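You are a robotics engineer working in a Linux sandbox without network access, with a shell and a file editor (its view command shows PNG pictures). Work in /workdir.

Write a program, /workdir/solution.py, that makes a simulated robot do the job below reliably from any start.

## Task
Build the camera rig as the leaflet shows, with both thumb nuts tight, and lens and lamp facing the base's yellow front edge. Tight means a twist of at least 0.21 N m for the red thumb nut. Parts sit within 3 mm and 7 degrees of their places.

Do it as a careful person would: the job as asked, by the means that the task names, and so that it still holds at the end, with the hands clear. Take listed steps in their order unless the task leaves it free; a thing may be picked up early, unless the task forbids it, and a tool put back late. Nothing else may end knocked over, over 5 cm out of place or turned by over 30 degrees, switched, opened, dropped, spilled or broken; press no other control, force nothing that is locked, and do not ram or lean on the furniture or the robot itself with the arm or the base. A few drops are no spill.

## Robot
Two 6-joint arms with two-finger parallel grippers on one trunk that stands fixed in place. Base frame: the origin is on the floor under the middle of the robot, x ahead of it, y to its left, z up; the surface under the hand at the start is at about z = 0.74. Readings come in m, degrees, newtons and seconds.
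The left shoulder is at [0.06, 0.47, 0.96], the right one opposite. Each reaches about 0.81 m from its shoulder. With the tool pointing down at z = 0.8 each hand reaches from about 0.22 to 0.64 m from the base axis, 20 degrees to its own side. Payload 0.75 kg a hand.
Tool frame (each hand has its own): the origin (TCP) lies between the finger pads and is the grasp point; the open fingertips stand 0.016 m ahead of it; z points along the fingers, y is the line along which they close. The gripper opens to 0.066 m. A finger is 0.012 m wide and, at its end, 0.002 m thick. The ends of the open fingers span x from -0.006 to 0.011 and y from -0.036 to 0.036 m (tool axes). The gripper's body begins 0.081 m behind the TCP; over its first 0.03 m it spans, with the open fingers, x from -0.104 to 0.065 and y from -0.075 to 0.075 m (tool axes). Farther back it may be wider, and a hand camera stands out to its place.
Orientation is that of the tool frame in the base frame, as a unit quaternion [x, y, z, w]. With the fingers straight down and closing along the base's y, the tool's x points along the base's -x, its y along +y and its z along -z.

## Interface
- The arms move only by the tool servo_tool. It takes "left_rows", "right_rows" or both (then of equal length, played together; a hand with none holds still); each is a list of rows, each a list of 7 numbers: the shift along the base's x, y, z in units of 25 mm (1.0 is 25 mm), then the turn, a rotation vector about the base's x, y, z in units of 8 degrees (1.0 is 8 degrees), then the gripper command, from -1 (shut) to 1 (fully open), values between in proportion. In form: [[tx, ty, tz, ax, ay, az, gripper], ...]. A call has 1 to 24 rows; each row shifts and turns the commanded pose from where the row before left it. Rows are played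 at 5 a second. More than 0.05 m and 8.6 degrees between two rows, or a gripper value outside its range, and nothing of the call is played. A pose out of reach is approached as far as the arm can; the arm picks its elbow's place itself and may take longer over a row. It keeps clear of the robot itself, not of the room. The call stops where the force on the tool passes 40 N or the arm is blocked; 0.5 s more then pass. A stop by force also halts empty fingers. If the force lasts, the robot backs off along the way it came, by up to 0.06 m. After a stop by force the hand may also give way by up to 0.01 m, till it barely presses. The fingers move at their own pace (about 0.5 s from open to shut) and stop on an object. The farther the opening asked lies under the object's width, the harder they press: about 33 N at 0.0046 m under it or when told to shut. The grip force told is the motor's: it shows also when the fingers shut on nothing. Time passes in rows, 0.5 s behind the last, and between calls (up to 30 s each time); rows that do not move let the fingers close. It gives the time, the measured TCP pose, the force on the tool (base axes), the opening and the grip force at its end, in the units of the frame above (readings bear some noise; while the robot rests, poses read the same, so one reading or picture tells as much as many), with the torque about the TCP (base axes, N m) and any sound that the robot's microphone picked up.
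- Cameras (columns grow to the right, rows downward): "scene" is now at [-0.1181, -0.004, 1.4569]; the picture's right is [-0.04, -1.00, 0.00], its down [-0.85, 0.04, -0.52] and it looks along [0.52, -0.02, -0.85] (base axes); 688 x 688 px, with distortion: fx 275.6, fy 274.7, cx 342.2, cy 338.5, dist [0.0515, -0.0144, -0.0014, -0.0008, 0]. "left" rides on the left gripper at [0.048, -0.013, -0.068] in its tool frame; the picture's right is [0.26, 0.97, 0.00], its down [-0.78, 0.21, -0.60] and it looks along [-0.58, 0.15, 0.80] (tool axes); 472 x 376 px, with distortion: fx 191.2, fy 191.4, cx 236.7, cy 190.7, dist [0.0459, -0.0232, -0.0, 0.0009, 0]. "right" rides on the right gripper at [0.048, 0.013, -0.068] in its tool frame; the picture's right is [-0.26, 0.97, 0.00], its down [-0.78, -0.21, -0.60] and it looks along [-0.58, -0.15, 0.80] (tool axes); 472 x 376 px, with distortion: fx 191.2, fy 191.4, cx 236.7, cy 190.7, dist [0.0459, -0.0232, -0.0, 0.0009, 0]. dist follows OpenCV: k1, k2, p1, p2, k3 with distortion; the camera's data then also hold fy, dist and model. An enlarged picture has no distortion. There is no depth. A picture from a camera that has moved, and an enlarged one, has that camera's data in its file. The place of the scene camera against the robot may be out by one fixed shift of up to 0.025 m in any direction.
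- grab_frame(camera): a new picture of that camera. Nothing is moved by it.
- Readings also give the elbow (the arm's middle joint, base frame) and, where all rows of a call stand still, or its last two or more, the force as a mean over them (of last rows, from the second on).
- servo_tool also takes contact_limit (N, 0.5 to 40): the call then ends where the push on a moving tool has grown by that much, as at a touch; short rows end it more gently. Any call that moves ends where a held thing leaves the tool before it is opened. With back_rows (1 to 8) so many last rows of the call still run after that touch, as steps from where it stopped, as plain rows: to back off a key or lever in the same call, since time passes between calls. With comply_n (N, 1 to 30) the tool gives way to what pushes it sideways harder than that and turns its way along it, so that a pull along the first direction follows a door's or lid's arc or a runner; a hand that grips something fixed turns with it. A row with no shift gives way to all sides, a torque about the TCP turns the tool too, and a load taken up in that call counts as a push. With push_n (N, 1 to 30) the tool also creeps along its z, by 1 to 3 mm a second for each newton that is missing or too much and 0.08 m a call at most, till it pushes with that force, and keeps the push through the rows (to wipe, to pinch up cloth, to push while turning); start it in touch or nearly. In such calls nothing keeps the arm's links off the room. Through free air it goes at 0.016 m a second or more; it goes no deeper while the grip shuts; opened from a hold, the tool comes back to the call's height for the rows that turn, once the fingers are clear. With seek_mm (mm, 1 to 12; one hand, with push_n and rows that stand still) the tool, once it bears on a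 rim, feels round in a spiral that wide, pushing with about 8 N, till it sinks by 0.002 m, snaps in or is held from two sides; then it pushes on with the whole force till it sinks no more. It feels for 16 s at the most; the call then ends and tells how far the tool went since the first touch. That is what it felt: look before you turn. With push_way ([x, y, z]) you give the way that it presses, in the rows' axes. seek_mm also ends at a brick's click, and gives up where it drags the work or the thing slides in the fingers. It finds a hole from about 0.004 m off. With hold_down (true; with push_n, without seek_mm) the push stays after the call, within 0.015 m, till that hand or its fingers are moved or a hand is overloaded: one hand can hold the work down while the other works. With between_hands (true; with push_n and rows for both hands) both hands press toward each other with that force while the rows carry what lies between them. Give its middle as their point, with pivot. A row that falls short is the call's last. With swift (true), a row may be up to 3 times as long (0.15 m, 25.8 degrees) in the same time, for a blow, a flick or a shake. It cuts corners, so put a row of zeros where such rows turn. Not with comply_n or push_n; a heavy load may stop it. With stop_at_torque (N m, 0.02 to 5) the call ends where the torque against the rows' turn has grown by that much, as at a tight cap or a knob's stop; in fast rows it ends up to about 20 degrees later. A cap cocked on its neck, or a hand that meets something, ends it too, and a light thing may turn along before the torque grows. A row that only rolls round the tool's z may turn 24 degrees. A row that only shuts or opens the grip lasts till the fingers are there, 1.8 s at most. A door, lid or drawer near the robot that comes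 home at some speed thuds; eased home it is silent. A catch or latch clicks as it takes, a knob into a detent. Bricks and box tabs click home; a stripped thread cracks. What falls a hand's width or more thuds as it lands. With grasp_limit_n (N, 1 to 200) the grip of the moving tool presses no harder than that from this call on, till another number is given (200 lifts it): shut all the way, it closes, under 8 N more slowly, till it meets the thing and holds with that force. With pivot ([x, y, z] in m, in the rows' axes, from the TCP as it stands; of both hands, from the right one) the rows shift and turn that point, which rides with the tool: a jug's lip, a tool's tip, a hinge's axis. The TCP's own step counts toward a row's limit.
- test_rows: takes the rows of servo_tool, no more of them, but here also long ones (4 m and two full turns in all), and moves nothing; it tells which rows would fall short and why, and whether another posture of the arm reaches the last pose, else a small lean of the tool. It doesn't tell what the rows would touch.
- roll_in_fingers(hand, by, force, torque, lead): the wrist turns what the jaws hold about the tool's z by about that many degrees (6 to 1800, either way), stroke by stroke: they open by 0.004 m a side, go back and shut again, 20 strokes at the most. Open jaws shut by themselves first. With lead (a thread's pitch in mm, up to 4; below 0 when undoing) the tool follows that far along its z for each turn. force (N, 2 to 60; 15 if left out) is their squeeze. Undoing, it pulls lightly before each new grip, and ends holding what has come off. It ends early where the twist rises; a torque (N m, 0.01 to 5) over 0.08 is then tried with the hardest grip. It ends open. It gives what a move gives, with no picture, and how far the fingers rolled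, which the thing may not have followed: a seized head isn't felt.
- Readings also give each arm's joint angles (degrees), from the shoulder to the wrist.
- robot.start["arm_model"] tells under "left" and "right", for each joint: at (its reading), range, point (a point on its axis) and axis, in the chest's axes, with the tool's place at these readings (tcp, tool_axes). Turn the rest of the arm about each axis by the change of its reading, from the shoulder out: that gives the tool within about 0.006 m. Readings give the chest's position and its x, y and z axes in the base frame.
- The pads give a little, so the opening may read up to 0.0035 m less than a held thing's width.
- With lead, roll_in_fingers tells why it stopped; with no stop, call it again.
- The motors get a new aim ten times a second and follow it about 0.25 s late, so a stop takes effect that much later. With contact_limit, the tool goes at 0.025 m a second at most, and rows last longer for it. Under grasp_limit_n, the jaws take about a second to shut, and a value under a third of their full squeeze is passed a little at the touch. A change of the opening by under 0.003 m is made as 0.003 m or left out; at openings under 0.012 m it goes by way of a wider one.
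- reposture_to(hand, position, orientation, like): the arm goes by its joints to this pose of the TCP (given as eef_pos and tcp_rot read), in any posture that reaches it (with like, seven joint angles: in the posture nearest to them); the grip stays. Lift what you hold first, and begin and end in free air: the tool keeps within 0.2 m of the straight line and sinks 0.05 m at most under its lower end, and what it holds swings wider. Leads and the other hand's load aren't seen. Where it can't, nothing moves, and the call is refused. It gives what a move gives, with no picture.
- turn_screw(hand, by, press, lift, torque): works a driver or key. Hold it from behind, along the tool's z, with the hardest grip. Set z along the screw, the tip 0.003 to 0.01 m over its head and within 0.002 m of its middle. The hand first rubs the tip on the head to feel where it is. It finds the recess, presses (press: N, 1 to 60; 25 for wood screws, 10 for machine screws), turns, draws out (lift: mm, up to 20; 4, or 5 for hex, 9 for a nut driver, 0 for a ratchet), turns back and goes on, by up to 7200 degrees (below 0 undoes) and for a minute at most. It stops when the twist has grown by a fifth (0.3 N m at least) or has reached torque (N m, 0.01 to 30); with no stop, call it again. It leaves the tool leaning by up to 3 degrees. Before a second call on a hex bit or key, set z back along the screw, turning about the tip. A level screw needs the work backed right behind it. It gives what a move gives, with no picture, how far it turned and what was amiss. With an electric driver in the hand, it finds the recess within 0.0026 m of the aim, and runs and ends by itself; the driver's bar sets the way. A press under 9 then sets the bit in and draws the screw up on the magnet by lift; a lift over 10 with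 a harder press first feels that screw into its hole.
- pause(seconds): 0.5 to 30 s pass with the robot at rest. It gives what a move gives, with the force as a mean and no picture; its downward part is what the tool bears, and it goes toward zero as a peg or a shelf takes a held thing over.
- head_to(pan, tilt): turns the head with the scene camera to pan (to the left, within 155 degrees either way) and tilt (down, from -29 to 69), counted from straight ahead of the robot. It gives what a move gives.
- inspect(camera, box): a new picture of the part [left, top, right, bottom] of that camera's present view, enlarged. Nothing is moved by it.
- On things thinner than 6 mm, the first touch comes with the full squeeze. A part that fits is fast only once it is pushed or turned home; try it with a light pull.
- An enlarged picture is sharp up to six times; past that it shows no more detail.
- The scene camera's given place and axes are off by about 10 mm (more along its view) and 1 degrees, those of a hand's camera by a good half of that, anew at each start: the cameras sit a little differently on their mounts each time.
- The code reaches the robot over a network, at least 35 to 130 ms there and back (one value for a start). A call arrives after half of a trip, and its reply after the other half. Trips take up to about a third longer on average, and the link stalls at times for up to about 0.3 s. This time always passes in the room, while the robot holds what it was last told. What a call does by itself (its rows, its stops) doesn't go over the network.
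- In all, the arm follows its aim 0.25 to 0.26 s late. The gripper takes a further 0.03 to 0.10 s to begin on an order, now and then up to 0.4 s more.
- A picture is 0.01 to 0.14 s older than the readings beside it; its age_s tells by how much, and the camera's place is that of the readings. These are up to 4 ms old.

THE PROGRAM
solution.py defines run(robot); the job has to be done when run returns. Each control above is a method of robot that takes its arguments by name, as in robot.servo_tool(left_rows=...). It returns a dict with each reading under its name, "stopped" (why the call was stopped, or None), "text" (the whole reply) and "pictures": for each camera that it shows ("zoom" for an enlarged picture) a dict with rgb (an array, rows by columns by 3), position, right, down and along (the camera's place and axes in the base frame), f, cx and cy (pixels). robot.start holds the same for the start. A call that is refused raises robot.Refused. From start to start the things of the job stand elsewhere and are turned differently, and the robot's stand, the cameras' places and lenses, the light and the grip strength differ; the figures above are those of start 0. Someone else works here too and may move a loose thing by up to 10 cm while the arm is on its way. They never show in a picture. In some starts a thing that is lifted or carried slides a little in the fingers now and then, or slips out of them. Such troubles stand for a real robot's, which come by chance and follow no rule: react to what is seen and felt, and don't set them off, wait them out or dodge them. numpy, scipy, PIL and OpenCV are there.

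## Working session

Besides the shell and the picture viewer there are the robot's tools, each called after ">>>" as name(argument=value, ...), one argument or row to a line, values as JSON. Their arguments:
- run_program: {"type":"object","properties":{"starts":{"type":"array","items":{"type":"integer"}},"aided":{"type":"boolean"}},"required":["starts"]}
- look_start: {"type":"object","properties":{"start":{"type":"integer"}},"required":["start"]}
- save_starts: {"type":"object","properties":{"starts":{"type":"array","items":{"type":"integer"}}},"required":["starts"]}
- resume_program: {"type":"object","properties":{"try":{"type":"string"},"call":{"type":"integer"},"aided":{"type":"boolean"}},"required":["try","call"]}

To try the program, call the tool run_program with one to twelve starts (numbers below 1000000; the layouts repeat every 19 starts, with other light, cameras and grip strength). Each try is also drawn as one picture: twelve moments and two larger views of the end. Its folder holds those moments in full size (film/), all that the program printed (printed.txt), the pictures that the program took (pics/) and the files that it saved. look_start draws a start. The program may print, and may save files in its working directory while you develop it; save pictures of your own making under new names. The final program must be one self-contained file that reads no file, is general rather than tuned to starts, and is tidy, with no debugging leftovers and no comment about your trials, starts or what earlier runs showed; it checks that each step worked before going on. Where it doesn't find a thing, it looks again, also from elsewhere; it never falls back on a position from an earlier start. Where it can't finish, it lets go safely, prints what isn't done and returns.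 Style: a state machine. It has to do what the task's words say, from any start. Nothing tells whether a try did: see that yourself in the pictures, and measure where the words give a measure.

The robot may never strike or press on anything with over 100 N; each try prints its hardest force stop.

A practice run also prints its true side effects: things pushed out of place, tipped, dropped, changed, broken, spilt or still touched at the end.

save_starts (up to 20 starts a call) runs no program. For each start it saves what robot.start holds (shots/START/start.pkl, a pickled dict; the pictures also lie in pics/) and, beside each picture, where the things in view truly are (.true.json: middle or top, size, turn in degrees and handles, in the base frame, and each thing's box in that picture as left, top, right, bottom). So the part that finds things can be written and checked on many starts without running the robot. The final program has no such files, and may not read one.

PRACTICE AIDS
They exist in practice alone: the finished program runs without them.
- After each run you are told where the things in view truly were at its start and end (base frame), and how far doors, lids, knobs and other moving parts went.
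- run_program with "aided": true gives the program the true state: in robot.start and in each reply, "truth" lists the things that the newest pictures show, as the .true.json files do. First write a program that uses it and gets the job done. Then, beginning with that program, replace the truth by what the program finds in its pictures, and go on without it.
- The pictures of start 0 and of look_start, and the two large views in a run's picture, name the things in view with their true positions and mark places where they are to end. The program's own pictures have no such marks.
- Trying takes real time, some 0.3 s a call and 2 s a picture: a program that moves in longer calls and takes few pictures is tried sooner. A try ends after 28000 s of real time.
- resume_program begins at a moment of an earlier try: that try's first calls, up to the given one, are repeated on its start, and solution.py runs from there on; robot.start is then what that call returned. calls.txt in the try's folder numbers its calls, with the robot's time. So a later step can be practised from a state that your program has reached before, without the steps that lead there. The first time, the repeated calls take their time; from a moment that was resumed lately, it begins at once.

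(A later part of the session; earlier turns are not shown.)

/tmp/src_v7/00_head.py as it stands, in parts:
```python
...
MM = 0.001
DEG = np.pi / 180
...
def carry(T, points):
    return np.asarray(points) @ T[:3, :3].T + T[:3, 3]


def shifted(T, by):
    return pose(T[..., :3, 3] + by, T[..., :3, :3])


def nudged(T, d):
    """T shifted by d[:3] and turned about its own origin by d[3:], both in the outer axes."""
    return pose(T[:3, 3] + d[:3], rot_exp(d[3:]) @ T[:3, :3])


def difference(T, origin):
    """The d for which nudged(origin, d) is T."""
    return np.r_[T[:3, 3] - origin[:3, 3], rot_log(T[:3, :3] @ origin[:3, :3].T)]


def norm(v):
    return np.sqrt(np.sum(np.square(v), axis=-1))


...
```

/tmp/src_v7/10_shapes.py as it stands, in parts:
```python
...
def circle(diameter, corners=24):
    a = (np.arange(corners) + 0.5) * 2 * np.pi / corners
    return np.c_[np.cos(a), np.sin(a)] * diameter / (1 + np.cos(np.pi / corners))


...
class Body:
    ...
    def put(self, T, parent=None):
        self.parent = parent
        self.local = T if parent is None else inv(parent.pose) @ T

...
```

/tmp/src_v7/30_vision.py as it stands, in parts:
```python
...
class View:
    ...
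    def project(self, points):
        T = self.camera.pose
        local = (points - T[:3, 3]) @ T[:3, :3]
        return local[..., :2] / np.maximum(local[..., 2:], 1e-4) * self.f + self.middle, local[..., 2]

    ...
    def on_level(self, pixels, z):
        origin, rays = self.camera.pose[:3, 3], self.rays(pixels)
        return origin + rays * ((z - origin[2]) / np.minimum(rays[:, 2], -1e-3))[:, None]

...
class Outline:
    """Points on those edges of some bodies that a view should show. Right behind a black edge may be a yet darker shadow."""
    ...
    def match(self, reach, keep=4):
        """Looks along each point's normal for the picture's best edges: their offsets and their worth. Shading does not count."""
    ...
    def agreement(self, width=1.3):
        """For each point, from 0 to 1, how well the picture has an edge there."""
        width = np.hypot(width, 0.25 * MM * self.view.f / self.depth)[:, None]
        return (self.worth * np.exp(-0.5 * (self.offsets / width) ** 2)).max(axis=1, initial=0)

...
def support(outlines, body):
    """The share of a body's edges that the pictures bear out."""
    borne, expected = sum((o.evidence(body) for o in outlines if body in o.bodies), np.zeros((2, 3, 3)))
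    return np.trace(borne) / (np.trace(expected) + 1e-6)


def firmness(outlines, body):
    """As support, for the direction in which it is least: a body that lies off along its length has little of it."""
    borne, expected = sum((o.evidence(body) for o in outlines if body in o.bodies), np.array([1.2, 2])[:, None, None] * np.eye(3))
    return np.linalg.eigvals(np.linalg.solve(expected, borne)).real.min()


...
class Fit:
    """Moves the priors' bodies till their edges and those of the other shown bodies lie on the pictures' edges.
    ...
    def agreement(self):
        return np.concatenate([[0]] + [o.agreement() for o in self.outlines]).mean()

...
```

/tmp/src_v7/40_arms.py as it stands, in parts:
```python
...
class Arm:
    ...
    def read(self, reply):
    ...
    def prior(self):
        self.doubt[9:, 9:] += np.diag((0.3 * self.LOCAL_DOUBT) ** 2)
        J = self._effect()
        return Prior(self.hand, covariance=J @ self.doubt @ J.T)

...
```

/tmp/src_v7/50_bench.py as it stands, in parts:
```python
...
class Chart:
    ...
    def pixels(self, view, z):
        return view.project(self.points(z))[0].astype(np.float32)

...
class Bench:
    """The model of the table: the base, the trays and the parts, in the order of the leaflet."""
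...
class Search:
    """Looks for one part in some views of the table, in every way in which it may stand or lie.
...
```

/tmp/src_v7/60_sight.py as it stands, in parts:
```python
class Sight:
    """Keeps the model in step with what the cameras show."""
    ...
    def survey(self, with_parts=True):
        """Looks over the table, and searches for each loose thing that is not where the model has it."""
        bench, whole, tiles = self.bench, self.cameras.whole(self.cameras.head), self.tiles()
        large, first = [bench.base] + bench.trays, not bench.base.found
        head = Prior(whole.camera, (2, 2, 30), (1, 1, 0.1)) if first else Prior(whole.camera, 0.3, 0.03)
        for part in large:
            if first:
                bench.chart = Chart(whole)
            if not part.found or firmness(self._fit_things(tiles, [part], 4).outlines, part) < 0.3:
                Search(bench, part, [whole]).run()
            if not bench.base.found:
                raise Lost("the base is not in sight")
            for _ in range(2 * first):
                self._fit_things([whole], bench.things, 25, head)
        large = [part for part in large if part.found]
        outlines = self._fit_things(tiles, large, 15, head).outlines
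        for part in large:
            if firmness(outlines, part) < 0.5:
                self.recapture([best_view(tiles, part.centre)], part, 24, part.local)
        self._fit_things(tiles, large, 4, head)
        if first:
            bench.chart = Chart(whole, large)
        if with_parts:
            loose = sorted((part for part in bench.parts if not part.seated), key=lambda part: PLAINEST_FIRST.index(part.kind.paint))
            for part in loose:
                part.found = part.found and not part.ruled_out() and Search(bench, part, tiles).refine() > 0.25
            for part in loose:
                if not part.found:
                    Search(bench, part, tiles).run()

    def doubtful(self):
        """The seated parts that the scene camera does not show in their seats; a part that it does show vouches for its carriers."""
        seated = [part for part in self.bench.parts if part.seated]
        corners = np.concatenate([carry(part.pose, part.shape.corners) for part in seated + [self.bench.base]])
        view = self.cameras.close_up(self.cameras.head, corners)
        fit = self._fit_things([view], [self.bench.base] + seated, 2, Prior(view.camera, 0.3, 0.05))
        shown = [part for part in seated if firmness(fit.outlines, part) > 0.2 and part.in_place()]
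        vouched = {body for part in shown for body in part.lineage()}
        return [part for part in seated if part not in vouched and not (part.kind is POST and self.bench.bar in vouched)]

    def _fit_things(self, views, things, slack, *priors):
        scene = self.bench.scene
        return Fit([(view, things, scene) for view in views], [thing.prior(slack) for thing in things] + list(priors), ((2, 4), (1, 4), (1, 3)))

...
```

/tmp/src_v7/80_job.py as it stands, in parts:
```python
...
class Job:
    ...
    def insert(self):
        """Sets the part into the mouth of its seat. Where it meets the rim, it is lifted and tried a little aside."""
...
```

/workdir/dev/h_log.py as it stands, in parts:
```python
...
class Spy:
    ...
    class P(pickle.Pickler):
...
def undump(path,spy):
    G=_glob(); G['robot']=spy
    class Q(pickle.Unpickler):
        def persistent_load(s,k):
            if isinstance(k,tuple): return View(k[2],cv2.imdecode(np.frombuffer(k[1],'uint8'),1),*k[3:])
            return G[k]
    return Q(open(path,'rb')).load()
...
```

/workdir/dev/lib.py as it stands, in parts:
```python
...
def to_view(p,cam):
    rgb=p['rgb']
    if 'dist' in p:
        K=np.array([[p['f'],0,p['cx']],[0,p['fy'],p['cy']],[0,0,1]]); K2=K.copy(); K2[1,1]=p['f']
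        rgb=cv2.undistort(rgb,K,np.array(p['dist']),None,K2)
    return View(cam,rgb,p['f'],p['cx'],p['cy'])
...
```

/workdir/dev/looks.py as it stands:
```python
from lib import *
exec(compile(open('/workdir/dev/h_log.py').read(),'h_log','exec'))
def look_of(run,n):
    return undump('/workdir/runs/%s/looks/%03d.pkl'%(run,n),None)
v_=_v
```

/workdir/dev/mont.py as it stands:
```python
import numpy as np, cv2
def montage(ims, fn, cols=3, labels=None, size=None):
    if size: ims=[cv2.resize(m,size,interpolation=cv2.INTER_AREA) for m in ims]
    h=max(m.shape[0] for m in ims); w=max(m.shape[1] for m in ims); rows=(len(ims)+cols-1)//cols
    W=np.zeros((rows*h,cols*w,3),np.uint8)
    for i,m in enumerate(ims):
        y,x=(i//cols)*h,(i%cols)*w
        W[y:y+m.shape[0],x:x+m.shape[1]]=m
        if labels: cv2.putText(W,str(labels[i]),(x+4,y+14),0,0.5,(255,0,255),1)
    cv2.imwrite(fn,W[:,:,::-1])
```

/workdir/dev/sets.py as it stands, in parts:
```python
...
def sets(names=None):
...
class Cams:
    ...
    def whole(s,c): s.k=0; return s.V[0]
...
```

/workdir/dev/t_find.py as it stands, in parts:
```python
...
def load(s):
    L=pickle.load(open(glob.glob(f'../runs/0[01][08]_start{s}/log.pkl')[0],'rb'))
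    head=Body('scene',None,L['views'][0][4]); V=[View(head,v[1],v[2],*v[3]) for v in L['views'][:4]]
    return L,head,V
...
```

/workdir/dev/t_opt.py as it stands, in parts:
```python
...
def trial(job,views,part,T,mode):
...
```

```bash
cd /workdir && cat src/30_vision.py
```

```text
# ---------------------------------------------------------------- pictures and edge fitting

def paint_steps():
    """The change of log colour that is sure to show between two paints; shading may hide the rest."""
    f = np.log(PAINT + 15)
    step = f[:, None] - f[None]
    light = step.mean(axis=2, keepdims=True)
    doubt = np.where((np.arange(len(f))[:, None] == METAL) | (np.arange(len(f)) == METAL), 0.75, 0.5)[..., None]
    step = step - light + np.sign(light) * np.maximum(np.abs(light) - doubt, 0)
    step[UNKNOWN] = step[:, UNKNOWN] = 0
    return step * (norm(step) > 0.2)[..., None]


PAINT_STEP = paint_steps()
HUES = {BLUE: (218, 18, 0.4), RED: (358, 14, 0.3), GREEN: (141, 25, 0.25), YELLOW: (52, 9, 0.5), AMBER: (35, 9, 0.55)}


def ramp(x, low, high):
    return np.clip((x - low) / (high - low), 0, 1)


class View:
    """A picture without distortion, and the camera body that took it."""

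    def __init__(self, camera, rgb, f, cx, cy):
        self.camera, self.rgb, self.f, self.middle = camera, rgb, f, np.array([cx, cy])
        self.size = np.array(rgb.shape[1::-1])
        self.image = cv2.GaussianBlur(rgb.astype(np.float32), (0, 0), 0.7)
        self._maps = {}

    def reduced(self, times):
        if times <= 1:
            return self
        if ("reduced", times) not in self._maps:
            w, h = self.size // times
            small = cv2.resize(self.rgb[:h * times, :w * times], (w, h), interpolation=cv2.INTER_AREA)
            self._maps["reduced", times] = View(self.camera, small, self.f / times, *((self.middle + 0.5) / times - 0.5))
        return self._maps["reduced", times]

    def project(self, points):
        T = self.camera.pose
        local = (points - T[:3, 3]) @ T[:3, :3]
        return local[..., :2] / np.maximum(local[..., 2:], 1e-4) * self.f + self.middle, local[..., 2]

    def rays(self, pixels):
        pixels = np.atleast_2d(pixels)
        return unit(np.c_[(pixels - self.middle) / self.f, np.ones(len(pixels))]) @ self.camera.pose[:3, :3].T

    def on_level(self, pixels, z):
        origin, rays = self.camera.pose[:3, 3], self.rays(pixels)
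        return origin + rays * ((z - origin[2]) / np.minimum(rays[:, 2], -1e-3))[:, None]

    def holds(self, pixels, margin=0):
        return np.all((pixels >= margin) & (pixels <= self.size - 1 - margin), axis=-1)

    def shows(self, point):
        return self.holds(self.project(point)[0], 10)

    def likeness(self, paint):
        """For each pixel, from 0 to 1, how much it looks like this paint."""
        if "hsv" not in self._maps:
            self._maps["hsv"] = cv2.split(cv2.cvtColor(self.image, cv2.COLOR_RGB2HSV))
        if paint not in self._maps:
            hue, saturation, value = self._maps["hsv"]
            light = value / max(np.percentile(value[::4, ::4], 85), 130)
            if paint in HUES:
                middle, width, least = HUES[paint]
                like = (ramp(np.abs((hue - middle + 180) % 360 - 180), 1.4 * width, 0.8 * width)
                        * ramp(saturation, least - 0.08, least + 0.08) * ramp(light, 0.15, 0.28))
            elif paint in (BLACK, SLATE):
                like = ramp(light - 0.14 * (paint == SLATE), 0.62, 0.42) * ramp(saturation * light, 0.2, 0.12)
            elif paint == WOOD:
                like = (ramp(np.abs(hue - 36), 28, 18) * ramp(saturation, 0.08, 0.16)
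                        * ramp(saturation, 0.62, 0.52) * ramp(light, 0.35, 0.5))
            elif paint == WHITE:
                like = ramp(saturation, 0.22, 0.12) * ramp(light, 0.45, 0.9)
            elif paint == LEDS:
                like = ramp(light, 0.35, 0.55)
            else:
                like = (1 - self.likeness(WOOD)) * ramp(saturation, 0.38, 0.28) * ramp(light, 0.3, 0.5)
            self._maps[paint] = like.astype(np.float32)
        return self._maps[paint]

    def ridges(self):
        """Eight maps of edge strength, one for each direction of the edge's normal."""
        if "ridges" not in self._maps:
            logs = np.log(self.image + 15)
            gx, gy = (cv2.Sobel(logs, cv2.CV_32F, *order, scale=0.125) for order in ((1, 0), (0, 1)))
            xx, xy, yy = dot(gx, gx), dot(gx, gy), dot(gy, gy)
            maps = []
            for a in np.arange(8) * np.pi / 4:
                energy = np.maximum((xx - yy) * np.float32(np.cos(a)) + xy * np.float32(2 * np.sin(a)) - 0.3 * (xx + yy), 0)
                maps.append(cv2.GaussianBlur(energy / (energy + 0.003), (0, 0), 0.7))
            self._maps["ridges"] = np.array(maps)
        return self._maps["ridges"]


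def best_view(views, point):
    return min(views, key=lambda view: np.abs(view.project(point)[0] / view.size - 0.5).max())


class Outline:
    """Points on those edges of some bodies that a view should show. Right behind a black edge may be a yet darker shadow."""

    def __init__(self, view, bodies, scene, spacing=6.0, most=400):
        origin = view.camera.pose[:3, 3]
        rows = np.concatenate([self._edge_points(view, body, index, spacing, most) for index, body in enumerate(bodies)])
        to = rows[:, 9:12] - origin
        far, behind, _ = cast(scene, origin, unit(to))
        seen = far > norm(to) - 2.5 * MM
        behind[(far < norm(to) + 8 * MM) & (rows[:, 12] == BLACK) & (behind != BLACK)] = UNKNOWN
        rows, behind = rows[seen], behind[seen]
        self.view, self.bodies = view, bodies
        self.points, self.paint, self.owner = rows[:, :3], rows[:, 12].astype(int), rows[:, 13].astype(int)
        self.rim, self.source = rows[:, 14] > 0, rows[:, 15:]
        self.behind = np.where(self.rim, behind, self.paint)
        self.pixels, self.depth = view.project(self.points)
        along = unit(view.project(self.points + rows[:, 3:6] * 1e-4)[0] - self.pixels)
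        self.normals = along[:, ::-1] * [1, -1]
        outward = view.project(self.points + rows[:, 6:9] * 1e-4)[0] - self.pixels
        self.normals[dot(self.normals, outward) < 0] *= -1
        self.facing = np.c_[self.normals, -dot(self.normals, self.pixels - view.middle) / view.f] @ view.camera.pose[:3, :3].T

    @staticmethod
    def _edge_points(view, body, index, spacing, most):
        T = body.pose
        eye = carry(inv(T), view.camera.pose[:3, 3])
        edges = body.shape.edges
        sight = eye - edges[:, :3]
        front, other = dot(sight, edges[:, 6:9]) > 0, dot(sight, edges[:, 9:12]) > 0
        sharp = dot(edges[:, 6:9], edges[:, 9:12]) < 0.87
        rim = (front != other) & (edges[:, 14] == 0)
        chosen = np.flatnonzero(rim | (front & other & sharp))
        along = edges[chosen, 3:6] - edges[chosen, :3]
        sight = sight[chosen] - along / 2
        ends = np.r_[0, np.cumsum(norm(np.cross(along, unit(sight))) * view.f / np.maximum(norm(sight), 0.04))]
        marks = np.arange(spacing / 2, ends[-1], spacing)
        k = np.searchsorted(ends, marks) - 1
        share = (marks - ends[k]) / (ends[k + 1] - ends[k])
        points = edges[chosen[k], :3] + along[k] * share[:, None]
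        pixels, depth = view.project(carry(T, points))
        keep = np.flatnonzero(view.holds(pixels, 3) & (depth > 0.02))
        if len(keep) > most:
            keep = keep[np.linspace(0, len(keep) - 1, most).astype(int)]
        k, points, share = k[keep], points[keep], share[keep]
        rows, rim, along = edges[chosen[k]], rim[chosen[k]], unit(along[k])
        between = rows[:, 6:9] + rows[:, 9:12]
        outward = unit(np.cross(along, eye - points))
        outward = np.where(rim[:, None], outward * np.sign(dot(outward, between))[:, None], unit(between))
        core = points - rows[:, 12:13] * between / (1 + dot(rows[:, 6:9], rows[:, 9:12]))[:, None]
        R = T[:3, :3].T
        return np.c_[carry(T, core + rows[:, 12:13] * outward), along @ R, outward @ R,
                     carry(T, points + 0.5 * MM * outward), rows[:, 13], np.full(len(k), index), rim, chosen[k], share]

    def match(self, reach, keep=4):
        """Looks along each point's normal for the picture's best edges: their offsets and their worth. Shading does not count."""
        count = len(self.points)
        self.step = PAINT_STEP[self.behind, self.paint]
        self.offsets, self.worth = np.zeros((count, keep)), np.zeros((count, keep))
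        if count == 0:
            return self
        s = np.arange(-reach - 5, reach + 6)
        along = self.normals[:, ::-1] * [1, -1]
        line = self.pixels[:, None] + s[:, None] * self.normals[:, None]
        strips = [cv2.remap(self.view.image, (line + side * along[:, None]).astype(np.float32), None,
                            cv2.INTER_LINEAR, borderMode=cv2.BORDER_REPLICATE) for side in (-2.0, 0.0, 2.0)]
        profile = sum(strips) / 3
        slope = (profile[:, 2:] - profile[:, :-2]) / 2
        skew = (strips[2] - strips[0])[:, 5:-5] / 4
        strength = norm(slope[:, 3:-3])
        middle = strength[:, 1:-1]
        peak = (middle >= strength[:, :-2]) & (middle > strength[:, 2:])
        level = (profile[:, 3:-7] + profile[:, 7:-3]) / 2 + 15
        change = slope[:, 4:-4] / level
        shading = np.maximum(np.minimum(*(dot(near / level, unit(change)) for near in (slope[:, :-8], slope[:, 8:]))), 0)
        contrast = np.maximum(norm(change) - norm(skew / level) - 1.5 * shading, 0)
        expected = norm(self.step)[:, None]
        worth = peak * contrast ** 2 / (contrast ** 2 + (0.035 + 0.05 * expected) ** 2)
        worth *= np.where(expected > 0, ramp(dot(unit(change), unit(self.step)[:, None]), -0.35, 0.35), 1)
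        best = np.argsort(-worth * np.exp(-0.5 * (s[5:-5] / reach) ** 2), axis=1)[:, :keep]
        before, top, after = (np.take_along_axis(strength, best + k, axis=1) for k in range(3))
        fine = np.clip((after - before) / (2 * (2 * top - before - after) + 1e-6), -0.5, 0.5)
        self.offsets, self.worth = best - reach + fine, np.take_along_axis(worth, best, axis=1)
        return self

    def jacobian(self, free):
        """How far each point moves along its normal, in pixels, as the free bodies shift and turn."""
        view, pull = self.view, self.facing * (self.view.f / self.depth)[:, None]
        J = np.zeros((len(pull), 6 * len(free)))
        for k, body in enumerate(free):
            sign = np.array([body in b.lineage() for b in self.bodies], float)[self.owner] - (body in view.camera.lineage())
            if sign.any():
                R = np.eye(3) if body.parent is None else body.parent.pose[:3, :3]
                J[:, 6 * k:6 * k + 6] = np.c_[pull @ R, np.cross(self.points - body.pose[:3, 3], pull) @ R] * sign[:, None]
        return J

    def agreement(self, width=1.3):
        """For each point, from 0 to 1, how well the picture has an edge there."""
        width = np.hypot(width, 0.25 * MM * self.view.f / self.depth)[:, None]
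        return (self.worth * np.exp(-0.5 * (self.offsets / width) ** 2)).max(axis=1, initial=0)

    def evidence(self, body):
        """Two sums over the directions that a body's edges fix: of the edges that the picture bears out, and of all."""
        weight = np.where(norm(self.step) > 0, 1.0, np.where(self.rim & (self.paint != self.behind), 0.6, 0.2))
        weight *= self.owner == self.bodies.index(body)
        facing = unit(self.facing)
        return np.array([facing.T @ (facing * share[:, None]) for share in (weight * self.agreement(), weight)])


def support(outlines, body):
    """The share of a body's edges that the pictures bear out."""
    borne, expected = sum((o.evidence(body) for o in outlines if body in o.bodies), np.zeros((2, 3, 3)))
    return np.trace(borne) / (np.trace(expected) + 1e-6)


def firmness(outlines, body):
    """As support, for the direction in which it is least: a body that lies off along its length has little of it."""
    borne, expected = sum((o.evidence(body) for o in outlines if body in o.bodies), np.array([1.2, 2])[:, None, None] * np.eye(3))
    return np.linalg.eigvals(np.linalg.solve(expected, borne)).real.min()


class Prior:
    """Where a body is expected in its parent's frame, and by how much (mm, degrees about a pivot) that may be out."""

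    def __init__(self, body, shift=0.0, turn=0.0, at=None, pivot=None, covariance=None):
        self.body, self.at = body, body.local.copy() if at is None else at
        spread = np.diag(np.r_[np.broadcast_to(shift, 3) * MM, np.broadcast_to(turn, 3) * DEG])
        if pivot is not None:
            spread[3:, :3] = np.cross(spread[3:, 3:], self.at[:3, 3] - pivot)
        self.covariance = spread.T @ spread if covariance is None else covariance


class Fit:
    """Moves the priors' bodies till their edges and those of the other shown bodies lie on the pictures' edges.

    A shot is (view, bodies to fit, all bodies in the way); a stage is (reduction of the pictures, reach of the search in pixels).
    """

    def __init__(self, shots, priors, stages=((2, 8), (1, 6), (1, 3)), most=400):
        self.free = [prior.body for prior in priors]
        weight = np.zeros((6 * len(priors),) * 2)
        for k, prior in enumerate(priors):
            weight[6 * k:6 * k + 6, 6 * k:6 * k + 6] = inv(prior.covariance)
        for reduction, reach in stages:
            outlines = [Outline(view.reduced(reduction), bodies, scene, 5.0, most).match(reach) for view, bodies, scene in shots]
            astray = np.concatenate([difference(prior.body.local, prior.at) for prior in priors])
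            move = self._solve(outlines, weight, astray, reach)
            for body, d in zip(self.free, move.reshape(-1, 6)):
                body.local = nudged(body.local, d)
        self.outlines = outlines
        for outline in outlines:
            outline.offsets = outline.offsets - (outline.jacobian(self.free) @ move)[:, None]

    def _solve(self, outlines, weight, astray, reach):
        J = np.concatenate([o.jacobian(self.free) for o in outlines])
        offsets = np.concatenate([o.offsets for o in outlines])
        worth = np.concatenate([o.worth for o in outlines])
        scale = np.concatenate([o.view.f / o.depth for o in outlines]) * MM
        trust = 1 / (1.2 ** 2 + (0.5 * scale) ** 2)
        move = np.zeros(len(astray))
        for width in np.geomspace(0.6 * reach, max(0.2 * reach, 0.8), 9):
            miss = offsets - (J @ move)[:, None]
            share = worth * np.exp(-0.5 * miss ** 2 / (width ** 2 + (0.15 * scale[:, None]) ** 2))
            share *= trust[:, None] / (share.sum(axis=1, keepdims=True) + 0.25)
            self.information = J.T @ (J * share.sum(axis=1)[:, None]) + weight
            move = move + np.linalg.solve(self.information, J.T @ (share * miss).sum(axis=1) - weight @ (astray + move))
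        return move

    def agreement(self):
        return np.concatenate([[0]] + [o.agreement() for o in self.outlines]).mean()

    def covariance(self, body):
        k = 6 * self.free.index(body)
        return np.linalg.inv(self.information)[k:k + 6, k:k + 6]


def slide_scores(outline, reach, roll=0.0):
    """How well an outline, rolled about its middle, suits the picture at each shift within reach."""
    view = outline.view
    turn = rot_z(roll)[:2, :2]
    middle = outline.pixels.mean(axis=0)
    pixels, normals = (outline.pixels - middle) @ turn.T + middle, outline.normals @ turn.T

    def windows(key, maps):
        if ("windows", key, reach) not in view._maps:
            padded = np.pad(maps, [(0, 0)] * (maps.ndim - 2) + [(reach, reach)] * 2)
            view._maps["windows", key, reach] = sliding_window_view(padded, (2 * reach + 1,) * 2, axis=(-2, -1))
        return view._maps["windows", key, reach]

    def spots(at):
        return tuple(np.clip(np.round(at), 0, view.size - 1).astype(int).T[::-1])

    clear = outline.rim & (outline.paint != outline.behind)
    weight = np.where(clear, 1, 0.35).astype(np.float32)
    direction = np.round(np.arctan2(normals[:, 1], normals[:, 0]) * 8 / np.pi).astype(int) % 8
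    scores = np.tensordot(weight, windows("ridges", view.ridges())[(direction,) + spots(pixels)], 1)
    for paint in np.unique(outline.paint[clear]):
        k = clear & (outline.paint == paint)
        like = windows(paint, view.likeness(paint))
        inside = like[spots(pixels[k] - 1.5 * normals[k])]
        scores += 0.7 * (inside * (1 - like[spots(pixels[k] + 1.5 * normals[k])])).sum(axis=0)
    return scores / (weight.sum() + 0.7 * clear.sum() + 2)


def best_slide(outline, reach, rolls=(0.0,)):
    """The best score, with its shift in pixels and its roll; near shifts are slightly preferred."""
    if len(outline.points) < 6:
        return 0.0, np.zeros(2), 0.0
    s = np.arange(-reach, reach + 1)
    favour = 1 - 0.1 * (s[:, None] ** 2 + s ** 2) / reach ** 2
    found = []
    for roll in rolls:
        scores = slide_scores(outline, reach, roll) * favour
        y, x = np.unravel_index(scores.argmax(), scores.shape)
        found.append((scores[y, x], np.array([s[x], s[y]], float), roll))
    return max(found, key=lambda f: f[0])


def aim_camera(view, bodies, scene, mover, reach, reduction=2):
    """Turns mover, which carries the view's camera, about that camera till the bodies lie on their pictures."""
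    small = view.reduced(reduction)
    outline = Outline(small, bodies, scene, 4.0, 250 // len(bodies) + 30)
    score, shift, roll = best_slide(outline, int(reach * small.f) + 2, np.array([0, -0.4, 0.4]) * reach)
    if score > 0:
        middle, eye = outline.pixels.mean(axis=0), view.camera.pose[:3, 3]
        wanted, seen = small.rays(middle)[0], small.rays(middle + shift)[0]
        R = rot_exp(-roll * wanted) @ turn_onto(seen, wanted)
        mover.put(pose(eye - R @ eye, R) @ mover.pose, mover.parent)
    return score
```

```bash
cd /workdir/dev && cat > t1.py <<'E'
from sets import *
import cv2
run0=Search.run
for r,head,V,truth in sets(sys.argv[1:]):
    B=Bench({}); S=Sight(Cams(head,V),B); z0=head.local[2,3]
    ft=Sight._fit_things; ims=[]
    def f(self,views,things,*a):
        fit=ft(self,views,things,*a); print(' fit',len(views),[t.name for t in things],'dz %.0f'%((head.local[2,3]-z0)/MM),[('%.2f/%.2f'%(support(fit.outlines,p),firmness(fit.outlines,p))) for p in things],v_(B.base.centre*1000,0))
        if len(views)==1 and len(things)==1:
            o=fit.outlines[0]; im=cv2.resize(o.view.rgb,None,fx=5,fy=5,interpolation=cv2.INTER_CUBIC)
            for p,a_ in zip(o.pixels,o.agreement()): cv2.circle(im,tuple(((p+.5)*5).astype(int).tolist()),2,(0,255,0) if a_>.4 else (255,0,255),-1)
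            c=(o.pixels.mean(0)*5).astype(int); ims.append(im[c[1]-250:c[1]+250,c[0]-250:c[0]+250])
        return fit
    Sight._fit_things=f
    def run(s): w=run0(s); print('search',s.part.name,w,v_(s.part.centre*1000,0)); return w
    Search.run=run; S.survey(with_parts=False)
    cv2.imwrite('../pics/a.png',np.hstack(ims)[:,:,::-1])
    print([(t['name'],t['centre']) for t in truth if 'base' in t['name'] or 'tray' in t['name']])
E
python3 t1.py start81
```

```text
search base 0.4951634098008649 [425 -64 755]
 fit 1 ['base'] dz 6 ['0.68/0.56'] [436 -65 755]
 fit 1 ['base'] dz 8 ['0.68/0.57'] [437 -65 755]
search tray 0.31787799779951037 [431 -328 750]
 fit 1 ['base', 'tray'] dz 11 ['0.68/0.55', '0.52/0.43'] [437 -68 755]
 fit 1 ['base', 'tray'] dz 11 ['0.67/0.54', '0.51/0.41'] [437 -69 755]
search tray 0.24589041349855473 [400 281 750]
 fit 1 ['base', 'tray', 'tray'] dz 15 ['0.66/0.53', '0.52/0.43', '0.50/0.39'] [435 -69 755]
 fit 1 ['base', 'tray', 'tray'] dz 15 ['0.68/0.55', '0.52/0.42', '0.48/0.36'] [435 -69 755]
 fit 3 ['base', 'tray', 'tray'] dz 15 ['0.83/0.56', '0.78/0.70', '0.72/0.58'] [433 -73 755]
 fit 3 ['base', 'tray', 'tray'] dz 15 ['0.83/0.56', '0.78/0.70', '0.72/0.57'] [433 -73 755]
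[('camera rig base', [0.433, -0.091, 0.755]), ('first gear tray', [0.394, 0.256, 0.75]), ('second gear tray', [0.433, -0.356, 0.75])]
```

View /workdir/pics/a.png

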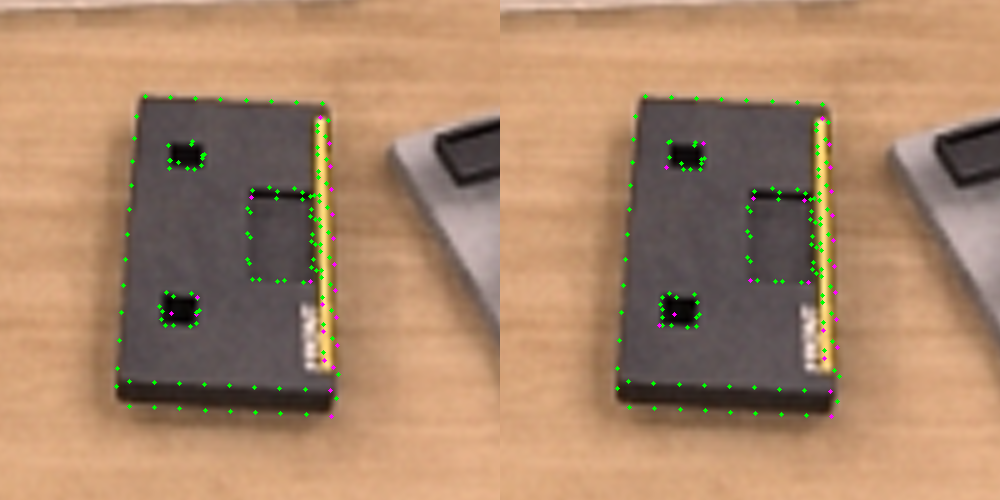

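```bash
cd /workdir/dev && ls ../runs/028_start81/pics | head -24 | tr '\n' ' '; cat > t1.py <<'E'
from sets import *
import cv2
job0,tiles,truth=undump('/workdir/runs/028_start81/looks/S0.pkl',None)
print('told',v_(job0.cameras.head.local[:3,3]*1000))
for f in ['000','005','006']:
    job=undump('/workdir/runs/028_start81/looks/%s.pkl'%f,None)[0]
    print(f,v_(job.cameras.head.local[:3,3]*1000),v_(difference(job.cameras.head.local,job0.cameras.head.local)[3:]/DEG,2),[v_(p.centre*1000) for p in [job.bench.base]+job.bench.trays])
for r,head,V,truth in sets(['start81']):
    B=Bench({}); S=Sight(Cams(head,V),B); S.survey(with_parts=False)
    print('off',v_(head.local[:3,3]*1000),v_(difference(head.local,job0.cameras.head.local)[3:]/DEG,2),[v_(p.centre*1000) for p in [B.base]+B.trays])
    ims=[]
    for v in V[1:]:
        o=Outline(v,B.things,B.scene,4).match(3); im=v.rgb.copy()
        for p,a_ in zip(o.pixels,o.agreement()): cv2.circle(im,tuple(p.round().astype(int).tolist()),1,(0,255,0) if a_>.4 else (255,0,255),-1)
        ims.append(im[180:620])
    cv2.imwrite('../pics/a.png',np.hstack(ims)[:,:,::-1])
E
python3 t1.py
```

```text
000_left.json 000_left.png 000_right.json 000_right.png 000_scene.json 000_scene.png 003_left.json 003_left.png 005_left.json 005_left.png 008_left.json 008_left.png 013_right.json 013_right.png 015_right.json 015_right.png 018_right.json 018_right.png 022_scene.json 022_scene.png 023_scene.json 023_scene.png 024_zoom.json 024_zoom.png told [-110.1 -0.2 1464.6]
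000 [-109.3 0.1 1519.6] [2.15 2.00 0.00] ['[423.4 -41.3 755.1]', '[411.5 -305.4 750.1]', '[392.7 319.2 749.9]']
005 [-109.3 0.1 1519.6] [2.15 2.00 0.00] ['[423.5 -37.9 755.1]', '[414.0 -303.8 750.0]', '[397.5 320.9 750.0]']
006 [-109.3 0.1 1519.6] [2.15 2.00 0.00] ['[424.0 -36.9 755.2]', '[413.3 -302.7 750.0]', '[396.6 317.5 749.9]']
off [-110.1 -0.2 1479.6] [-0.57 0.11 0.00] ['[433.3 -73.2 755.2]', '[431.2 -338.8 750.0]', '[396.7 275.6 750.0]']
```

View /workdir/pics/a.png

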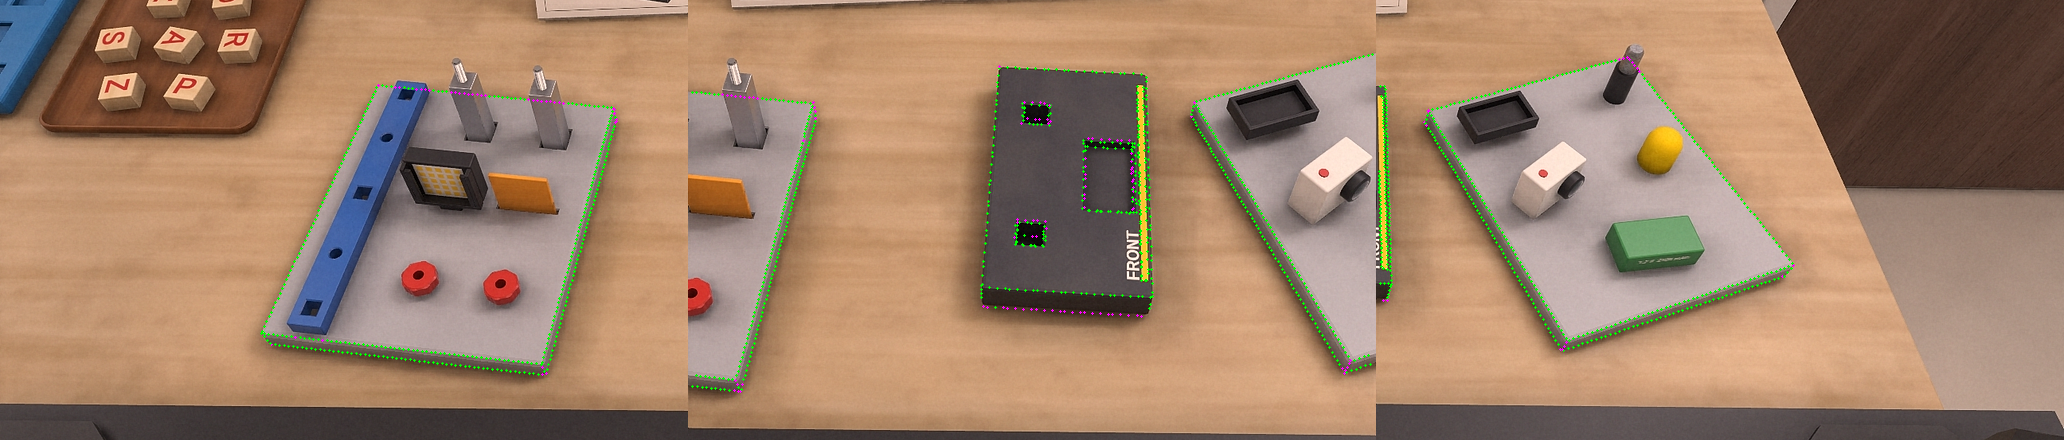

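```bash
cd /workdir/dev && grep -n "def to_view" -A8 looks.py lib.py | head -30; cat > t1.py <<'E'
from sets import *
import cv2
run0=Search.run
job,tiles,truth=undump('/workdir/runs/028_start81/looks/S0.pkl',None); head=job.cameras.head
f='/workdir/runs/028_start81/pics/023_scene.png'; p=json.load(open(f[:-3]+'json')); p['rgb']=cv2.imread(f)[:,:,::-1].copy()
print({k:v for k,v in p.items() if k!='rgb'}); print(job.cameras.lenses['scene'])
V=[to_view(p,head)]+tiles
B=job.bench; S=Sight(Cams(head,V),B); z0=head.local[2,3]; H0=head.local.copy()
ft=Sight._fit_things; ims=[]
def f(self,views,things,*a):
    fit=ft(self,views,things,*a); print(' fit',len(views),[t.name for t in things],'dz %.0f'%((head.local[2,3]-z0)/MM),v_(difference(head.local,H0)[3:]/DEG,1),[('%.2f/%.2f'%(support(fit.outlines,p),firmness(fit.outlines,p))) for p in things],v_(B.base.centre*1000,0))
    if len(views)==1 and len(things)==1:
        o=fit.outlines[0]; im=cv2.resize(o.view.rgb,None,fx=5,fy=5,interpolation=cv2.INTER_CUBIC)
        for p,a_ in zip(o.pixels,o.agreement()): cv2.circle(im,tuple(((p+.5)*5).astype(int).tolist()),2,(0,255,0) if a_>.4 else (255,0,255),-1)
        c=(o.pixels.mean(0)*5).astype(int); ims.append(im[c[1]-250:c[1]+250,c[0]-250:c[0]+250])
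    return fit
Sight._fit_things=f
def run(s): w=run0(s); print('search',s.part.name,w,v_(s.part.centre*1000,0)); return w
Search.run=run; S.survey(with_parts=False)
cv2.imwrite('../pics/a.png',np.hstack(ims)[:,:,::-1])
E
python3 t1.py start81
```

```text
lib.py:9:def to_view(p,cam):
lib.py-10-    rgb=p['rgb']
lib.py-11-    if 'dist' in p:
lib.py-12-        K=np.array([[p['f'],0,p['cx']],[0,p['fy'],p['cy']],[0,0,1]]); K2=K.copy(); K2[1,1]=p['f']
lib.py-13-        rgb=cv2.undistort(rgb,K,np.array(p['dist']),None,K2)
lib.py-14-    return View(cam,rgb,p['f'],p['cx'],p['cy'])
lib.py-15-def overlay(o,up=1,gamma=0.7):
lib.py-16-    im=(255*(o.view.rgb/255.)**gamma).astype('uint8')
lib.py-17-    if up>1: im=cv2.resize(im,None,fx=up,fy=up,interpolation=cv2.INTER_CUBIC)
{'position': [-0.1101, -0.0002, 1.4646], 'right': [-0.0018, -1.0, 0.0], 'down': [-0.8081, 0.0014, -0.5891], 'along': [0.5891, -0.0011, -0.8081], 'f': 280.9, 'cx': 342.2, 'cy': 338.5, 'fy': 280.0, 'dist': [0.0515, -0.0144, -0.0014, -0.0008, 0], 'model': 'radial', 'age_s': 0.042}
{'position': array([-0.1, -0. ,  1.5]), 'right': array([-0.1, -1. ,  0. ]), 'down': array([-0.8,  0.1, -0.6]), 'along': array([ 0.6, -0.1, -0.8]), 'f': 280.9, 'cx': 342.2, 'cy': 338.5, 'fy': 280.0, 'dist': array([ 0.1, -0. , -0. , -0. ,  0. ]), 'model': 'radial', 'age_s': 0.045}
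search base 0.49539114622015734 [425 -64 755]
 fit 1 ['base'] dz 6 [0.0 -0.3 0.0] ['0.68/0.56'] [436 -65 755]
 fit 1 ['base'] dz 8 [0.0 -0.3 0.0] ['0.68/0.57'] [437 -65 755]
search tray 0.31832462150812707 [431 -328 750]
 fit 1 ['base', 'tray'] dz 11 [-0.2 -0.2 0.0] ['0.68/0.55', '0.52/0.43'] [437 -68 755]
 fit 1 ['base', 'tray'] dz 11 [-0.3 -0.2 0.0] ['0.67/0.54', '0.51/0.41'] [437 -69 755]
search tray 0.24676401087685182 [400 281 750]
 fit 1 ['base', 'tray', 'tray'] dz 15 [-0.3 0.0 0.0] ['0.66/0.53', '0.52/0.43', '0.50/0.39'] [435 -69 755]
 fit 1 ['base', 'tray', 'tray'] dz 15 [-0.3 0.1 0.0] ['0.68/0.55', '0.52/0.42', '0.48/0.36'] [435 -69 755]
 fit 3 ['base', 'tray', 'tray'] dz 15 [-0.6 0.1 0.0] ['0.83/0.56', '0.78/0.70', '0.72/0.58'] [433 -73 755]
 fit 3 ['base', 'tray', 'tray'] dz 15 [-0.6 0.1 0.0] ['0.83/0.56', '0.78/0.70', '0.72/0.57'] [433 -73 755]
```

```bash
cd /workdir/dev && python3 - <<'E'
s=open('lib.py').read()
s=s.replace("rgb=cv2.undistort(rgb,K,np.array(p['dist']),None,K2)","rgb=cv2.remap(rgb,cv2.initUndistortRectifyMap(K,np.array(p['dist'],float),None,K2,rgb.shape[1::-1],cv2.CV_32FC2)[0],None,cv2.INTER_CUBIC,borderMode=cv2.BORDER_REPLICATE)")
open('lib.py','w').write(s)
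E
python3 t1.py start81 | tail -n +3
```

```text
search base 0.5083154807127157 [425 -64 755]
 fit 1 ['base'] dz 6 [0.0 -0.3 0.0] ['0.67/0.56'] [436 -65 755]
 fit 1 ['base'] dz 6 [0.0 -0.3 0.0] ['0.68/0.56'] [436 -65 755]
search tray 0.3394851748300576 [431 -327 750]
 fit 1 ['base', 'tray'] dz 9 [-0.3 -0.3 0.0] ['0.68/0.56', '0.58/0.51'] [437 -69 755]
 fit 1 ['base', 'tray'] dz 9 [-0.3 -0.3 0.0] ['0.68/0.56', '0.58/0.51'] [437 -69 755]
search tray 0.2563771131366889 [401 281 750]
 fit 1 ['base', 'tray', 'tray'] dz 36 [1.4 0.7 0.0] ['0.67/0.55', '0.55/0.51', '0.43/0.34'] [437 -49 755]
 fit 1 ['base', 'tray', 'tray'] dz 36 [1.5 0.6 0.0] ['0.66/0.54', '0.55/0.50', '0.43/0.34'] [437 -47 755]
 fit 3 ['base', 'tray', 'tray'] dz 51 [2.3 1.7 0.0] ['0.71/0.45', '0.42/0.24', '0.58/0.27'] [426 -40 755]
 fit 3 ['base', 'tray', 'tray'] dz 55 [2.2 2.0 0.0] ['0.72/0.45', '0.49/0.37', '0.57/0.26'] [423 -41 755]
```

View /workdir/pics/a.png

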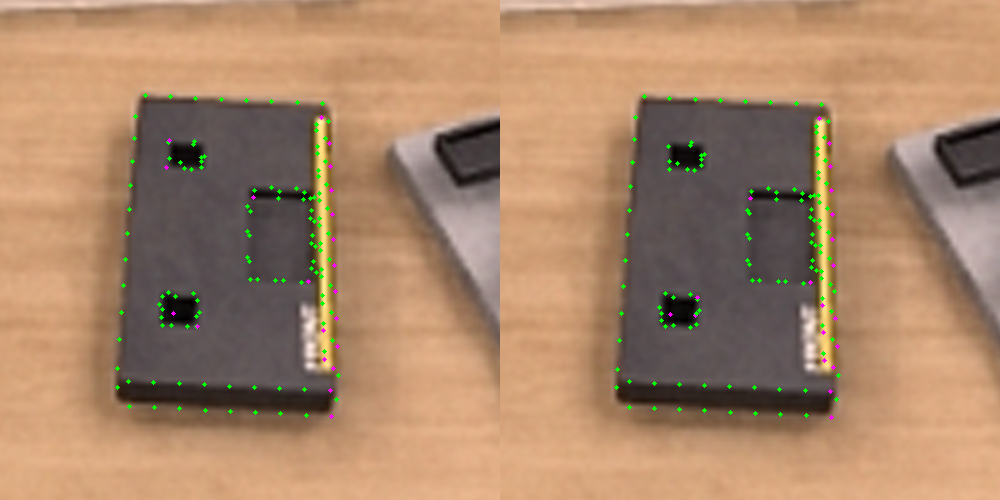

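```bash
cd /workdir && python3 - <<'E'
import sys
sys.path.insert(0,'/tmp'); from ed import sub
sub('60_sight.py','''            for _ in range(2 * first):
                self._fit_things([whole], bench.things, 25, head)
''','''            if first:
                self._place_head(whole, tiles, head)
''')
sub('60_sight.py','''    def doubtful(self):''','''    def _place_head(self, whole, tiles, prior):
        """Fits the scene camera's height and lean from many guesses, since a rim's upper and lower edge are easily confused."""
        things, rng, trials = self.bench.things, np.random.default_rng(0), []
        head, begun = whole.camera, whole.camera.local
        seen = [(thing, thing.pose, whole.project(thing.centre)[0]) for thing in things]
        for k, step in enumerate(rng.multivariate_normal(np.zeros(6), prior.covariance, 24)):
            head.local = nudged(begun, step * k / 24)
            for thing, T, pixel in seen:
                centre = carry(T, thing.shape.centre)
                thing.put(shifted(T, whole.on_level(pixel + rng.normal(0, 1, 2), centre[2])[0] - centre))
            Fit([(tile, things, self.bench.scene) for tile in tiles], [thing.prior(15) for thing in things] + [prior], ((4, 5), (2, 5)), 150)
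            outlines = self._fit_things(tiles, things, 15, prior).outlines
            trials.append((sum(support(outlines, thing) + firmness(outlines, thing) for thing in things), [body.local for body in things + [head]]))
        for body, local in zip(things + [head], max(trials, key=lambda trial: trial[0])[1]):
            body.local = local

    def doubtful(self):''')
E
./build.sh; cd dev; cat > t_first.py <<'E'
"""first survey of the large things: score and scale against the truth"""
from sets import *
names=[a for a in sys.argv[1:] if a[0]!='-']; half=[int(a[1:]) for a in sys.argv[1:] if a[0]=='-']
for k,(r,head,V,truth) in enumerate(sets(names)):
    if half and k%2!=half[0]: continue
    B=Bench({}); S=Sight(Cams(head,V),B); H0=head.local.copy(); t=time.process_time(); S.survey(with_parts=False); t=time.process_time()-t
    L=[p for p in [B.base]+B.trays if p.found]; o=S._fit_things(V[1:],L,1).outlines
    T=np.array([u['centre'][:2] for u in truth if 'base' in u['name'] or 'gear tray' in u['name']]); P=np.array([p.centre[:2] for p in L])
    T=np.array([T[norm(T-(p-P[0]+T[norm(T-P[0]).argmin()])).argmin()] for p in P]); e=[(norm(P[i]-P[j])-norm(T[i]-T[j]))/MM for i in range(len(P)) for j in range(i)]
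    d=difference(head.local,H0); print(r[4:],'%.0fs dz%.0f'%(t,d[2]/MM),v_(d[3:5]/DEG),' '.join('%.2f/%.2f'%(support(o,p),firmness(o,p)) for p in L),'err',v_(np.array(e),0),flush=True)
E
(python3 t_first.py -0 > /tmp/s1.txt 2>&1 & python3 t_first.py -1 > /tmp/s2.txt 2>&1; wait); cat /tmp/s1.txt /tmp/s2.txt | sort -V
```

```text
2429 solution.py
start0 4s dz19 [0.5 0.2] 0.84/0.63 0.79/0.69 0.69/0.51 err [1 1 2]
start3 4s dz18 [-0.5 -0.7] 0.75/0.58 0.78/0.67 0.52/0.38 err [1 1 2]
start20 5s dz-2 [0.2 -0.5] 0.82/0.58 0.78/0.68 0.65/0.50 err [1 0 2]
start21 4s dz21 [0.2 -0.6] 0.75/0.66 0.74/0.65 0.61/0.52 err [1 0 1]
start22 4s dz7 [0.1 0.1] 0.73/0.57 0.78/0.66 0.51/0.38 err [1 1 2]
start25 5s dz11 [-0.3 0.3] 0.80/0.68 0.80/0.71 0.65/0.53 err [1 1 2]
start26 5s dz-14 [0.3 0.2] 0.78/0.66 0.76/0.67 0.64/0.55 err [348 1 336]
start27 4s dz14 [0.2 0.3] 0.80/0.69 0.81/0.71 0.66/0.57 err [324 1 324]
start29 4s dz18 [-0.1 0.7] 0.79/0.58 0.79/0.69 0.71/0.58 err [2 1 2]
start31 4s dz-10 [-0.2 -0.1] 0.78/0.68 0.78/0.68 0.72/0.55 err [1 1 2]
start33 4s dz9 [1.1 0.3] 0.77/0.66 0.75/0.67 0.68/0.56 err [2 -0 2]
start34 4s dz17 [-0.5 -0.2] 0.81/0.66 0.82/0.73 0.68/0.58 err [2 1 2]
start35 4s dz11 [0.0 1.5] 0.76/0.66 0.75/0.68 0.68/0.56 err [2 1 2]
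start37 3s dz18 [-0.5 -0.1] 0.82/0.58 0.78/0.67 0.65/0.51 err [1 2 3]
start38 5s dz6 [-0.9 -0.5] 0.80/0.59 0.77/0.68 0.66/0.50 err [1 1 2]
start39 4s dz15 [-0.4 -1.1] 0.81/0.56 0.72/0.62 0.64/0.52 err [1 1 2]
start42 4s dz28 [-0.1 0.0] 0.80/0.58 0.77/0.69 0.65/0.49 err [331 1 331]
start43 5s dz32 [-0.6 0.2] 0.80/0.56 0.76/0.66 0.69/0.56 err [1 1 2]
start47 5s dz1 [0.4 -0.3] 0.80/0.67 0.71/0.58 0.69/0.53 err [0 2 2]
start49 5s dz12 [0.1 0.5] 0.78/0.58 0.80/0.71 0.72/0.60 err [1 1 2]
start51 4s dz13 [0.3 0.9] 0.83/0.70 0.79/0.70 0.72/0.61 err [1 2 3]
start55 5s dz21 [-0.1 -0.9] 0.83/0.71 0.78/0.67 0.68/0.57 err [2 1 3]
start57 3s dz12 [1.2 -0.3] 0.83/0.61 0.79/0.69 0.69/0.51 err [1 1 2]
start58 4s dz2 [-0.2 0.3] 0.81/0.56 0.74/0.65 0.58/0.44 err [2 0 2]
start59 3s dz18 [-0.4 0.1] 0.75/0.65 0.74/0.66 0.65/0.55 err [1 1 2]
start60 3s dz11 [0.6 0.7] 0.76/0.58 0.80/0.69 0.59/0.51 err [1 1 2]
start61 4s dz21 [-0.1 0.5] 0.80/0.57 0.77/0.67 0.63/0.47 err [331 1 331]
start62 4s dz-2 [0.3 -0.2] 0.82/0.53 0.77/0.68 0.71/0.58 err [1 1 2]
start63 4s dz16 [-0.5 0.2] 0.78/0.65 0.77/0.69 0.59/0.46 err [1 1 2]
start64 4s dz25 [1.4 -0.8] 0.79/0.67 0.75/0.67 0.59/0.48 err [348 1 336]
start65 4s dz12 [0.5 0.0] 0.77/0.67 0.80/0.71 0.66/0.57 err [324 1 324]
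start66 4s dz8 [-0.9 0.5] 0.79/0.69 0.71/0.58 0.69/0.54 err [0 2 2]
start67 5s dz12 [0.4 -0.8] 0.80/0.58 0.78/0.70 0.65/0.54 err [2 1 3]
start68 4s dz28 [0.7 -0.2] 0.84/0.61 0.83/0.74 0.73/0.60 err [1 1 2]
start69 4s dz19 [-0.5 0.2] 0.78/0.67 0.81/0.70 0.73/0.58 err [1 1 3]
start70 5s dz-4 [-0.9 -0.3] 0.80/0.69 0.78/0.70 0.72/0.56 err [1 2 2]
start71 5s dz11 [-0.6 0.2] 0.77/0.68 0.67/0.55 0.75/0.67 err [0 2 3]
start72 5s dz6 [0.4 0.3] 0.76/0.64 0.80/0.73 0.65/0.55 err [2 1 2]
start73 5s dz13 [0.4 -0.2] 0.77/0.66 0.74/0.68 0.68/0.56 err [2 1 2]
start74 5s dz12 [-1.0 0.3] 0.79/0.69 0.74/0.66 0.62/0.52 err [2 1 3]
start75 5s dz16 [-1.1 0.3] 0.80/0.58 0.77/0.67 0.59/0.48 err [1 2 3]
start76 4s dz19 [0.4 0.8] 0.81/0.59 0.79/0.68 0.69/0.52 err [1 1 2]
start77 5s dz24 [0.9 -0.6] 0.83/0.57 0.76/0.67 0.67/0.54 err [2 0 2]
start78 5s dz16 [-0.4 -0.5] 0.76/0.65 0.72/0.64 0.65/0.53 err [1 0 1]
start79 4s dz14 [-0.3 0.5] 0.79/0.59 0.82/0.71 0.67/0.57 err [1 1 2]
start80 5s dz28 [-0.4 0.6] 0.84/0.58 0.79/0.69 0.68/0.53 err [331 1 331]
start81 5s dz15 [-0.6 0.1] 0.82/0.56 0.77/0.70 0.72/0.57 err [1 2 2]
start82 5s dz16 [-0.9 0.7] 0.79/0.66 0.79/0.71 0.65/0.55 err [1 1 2]
start83 5s dz10 [-0.1 -0.5] 0.79/0.68 0.72/0.67 0.62/0.51 err [348 1 336]
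start84 5s dz16 [0.8 0.3] 0.79/0.68 0.82/0.72 0.71/0.58 err [324 1 324]
start85 5s dz3 [-1.1 0.3] 0.83/0.72 0.74/0.60 0.73/0.56 err [0 2 2]
```

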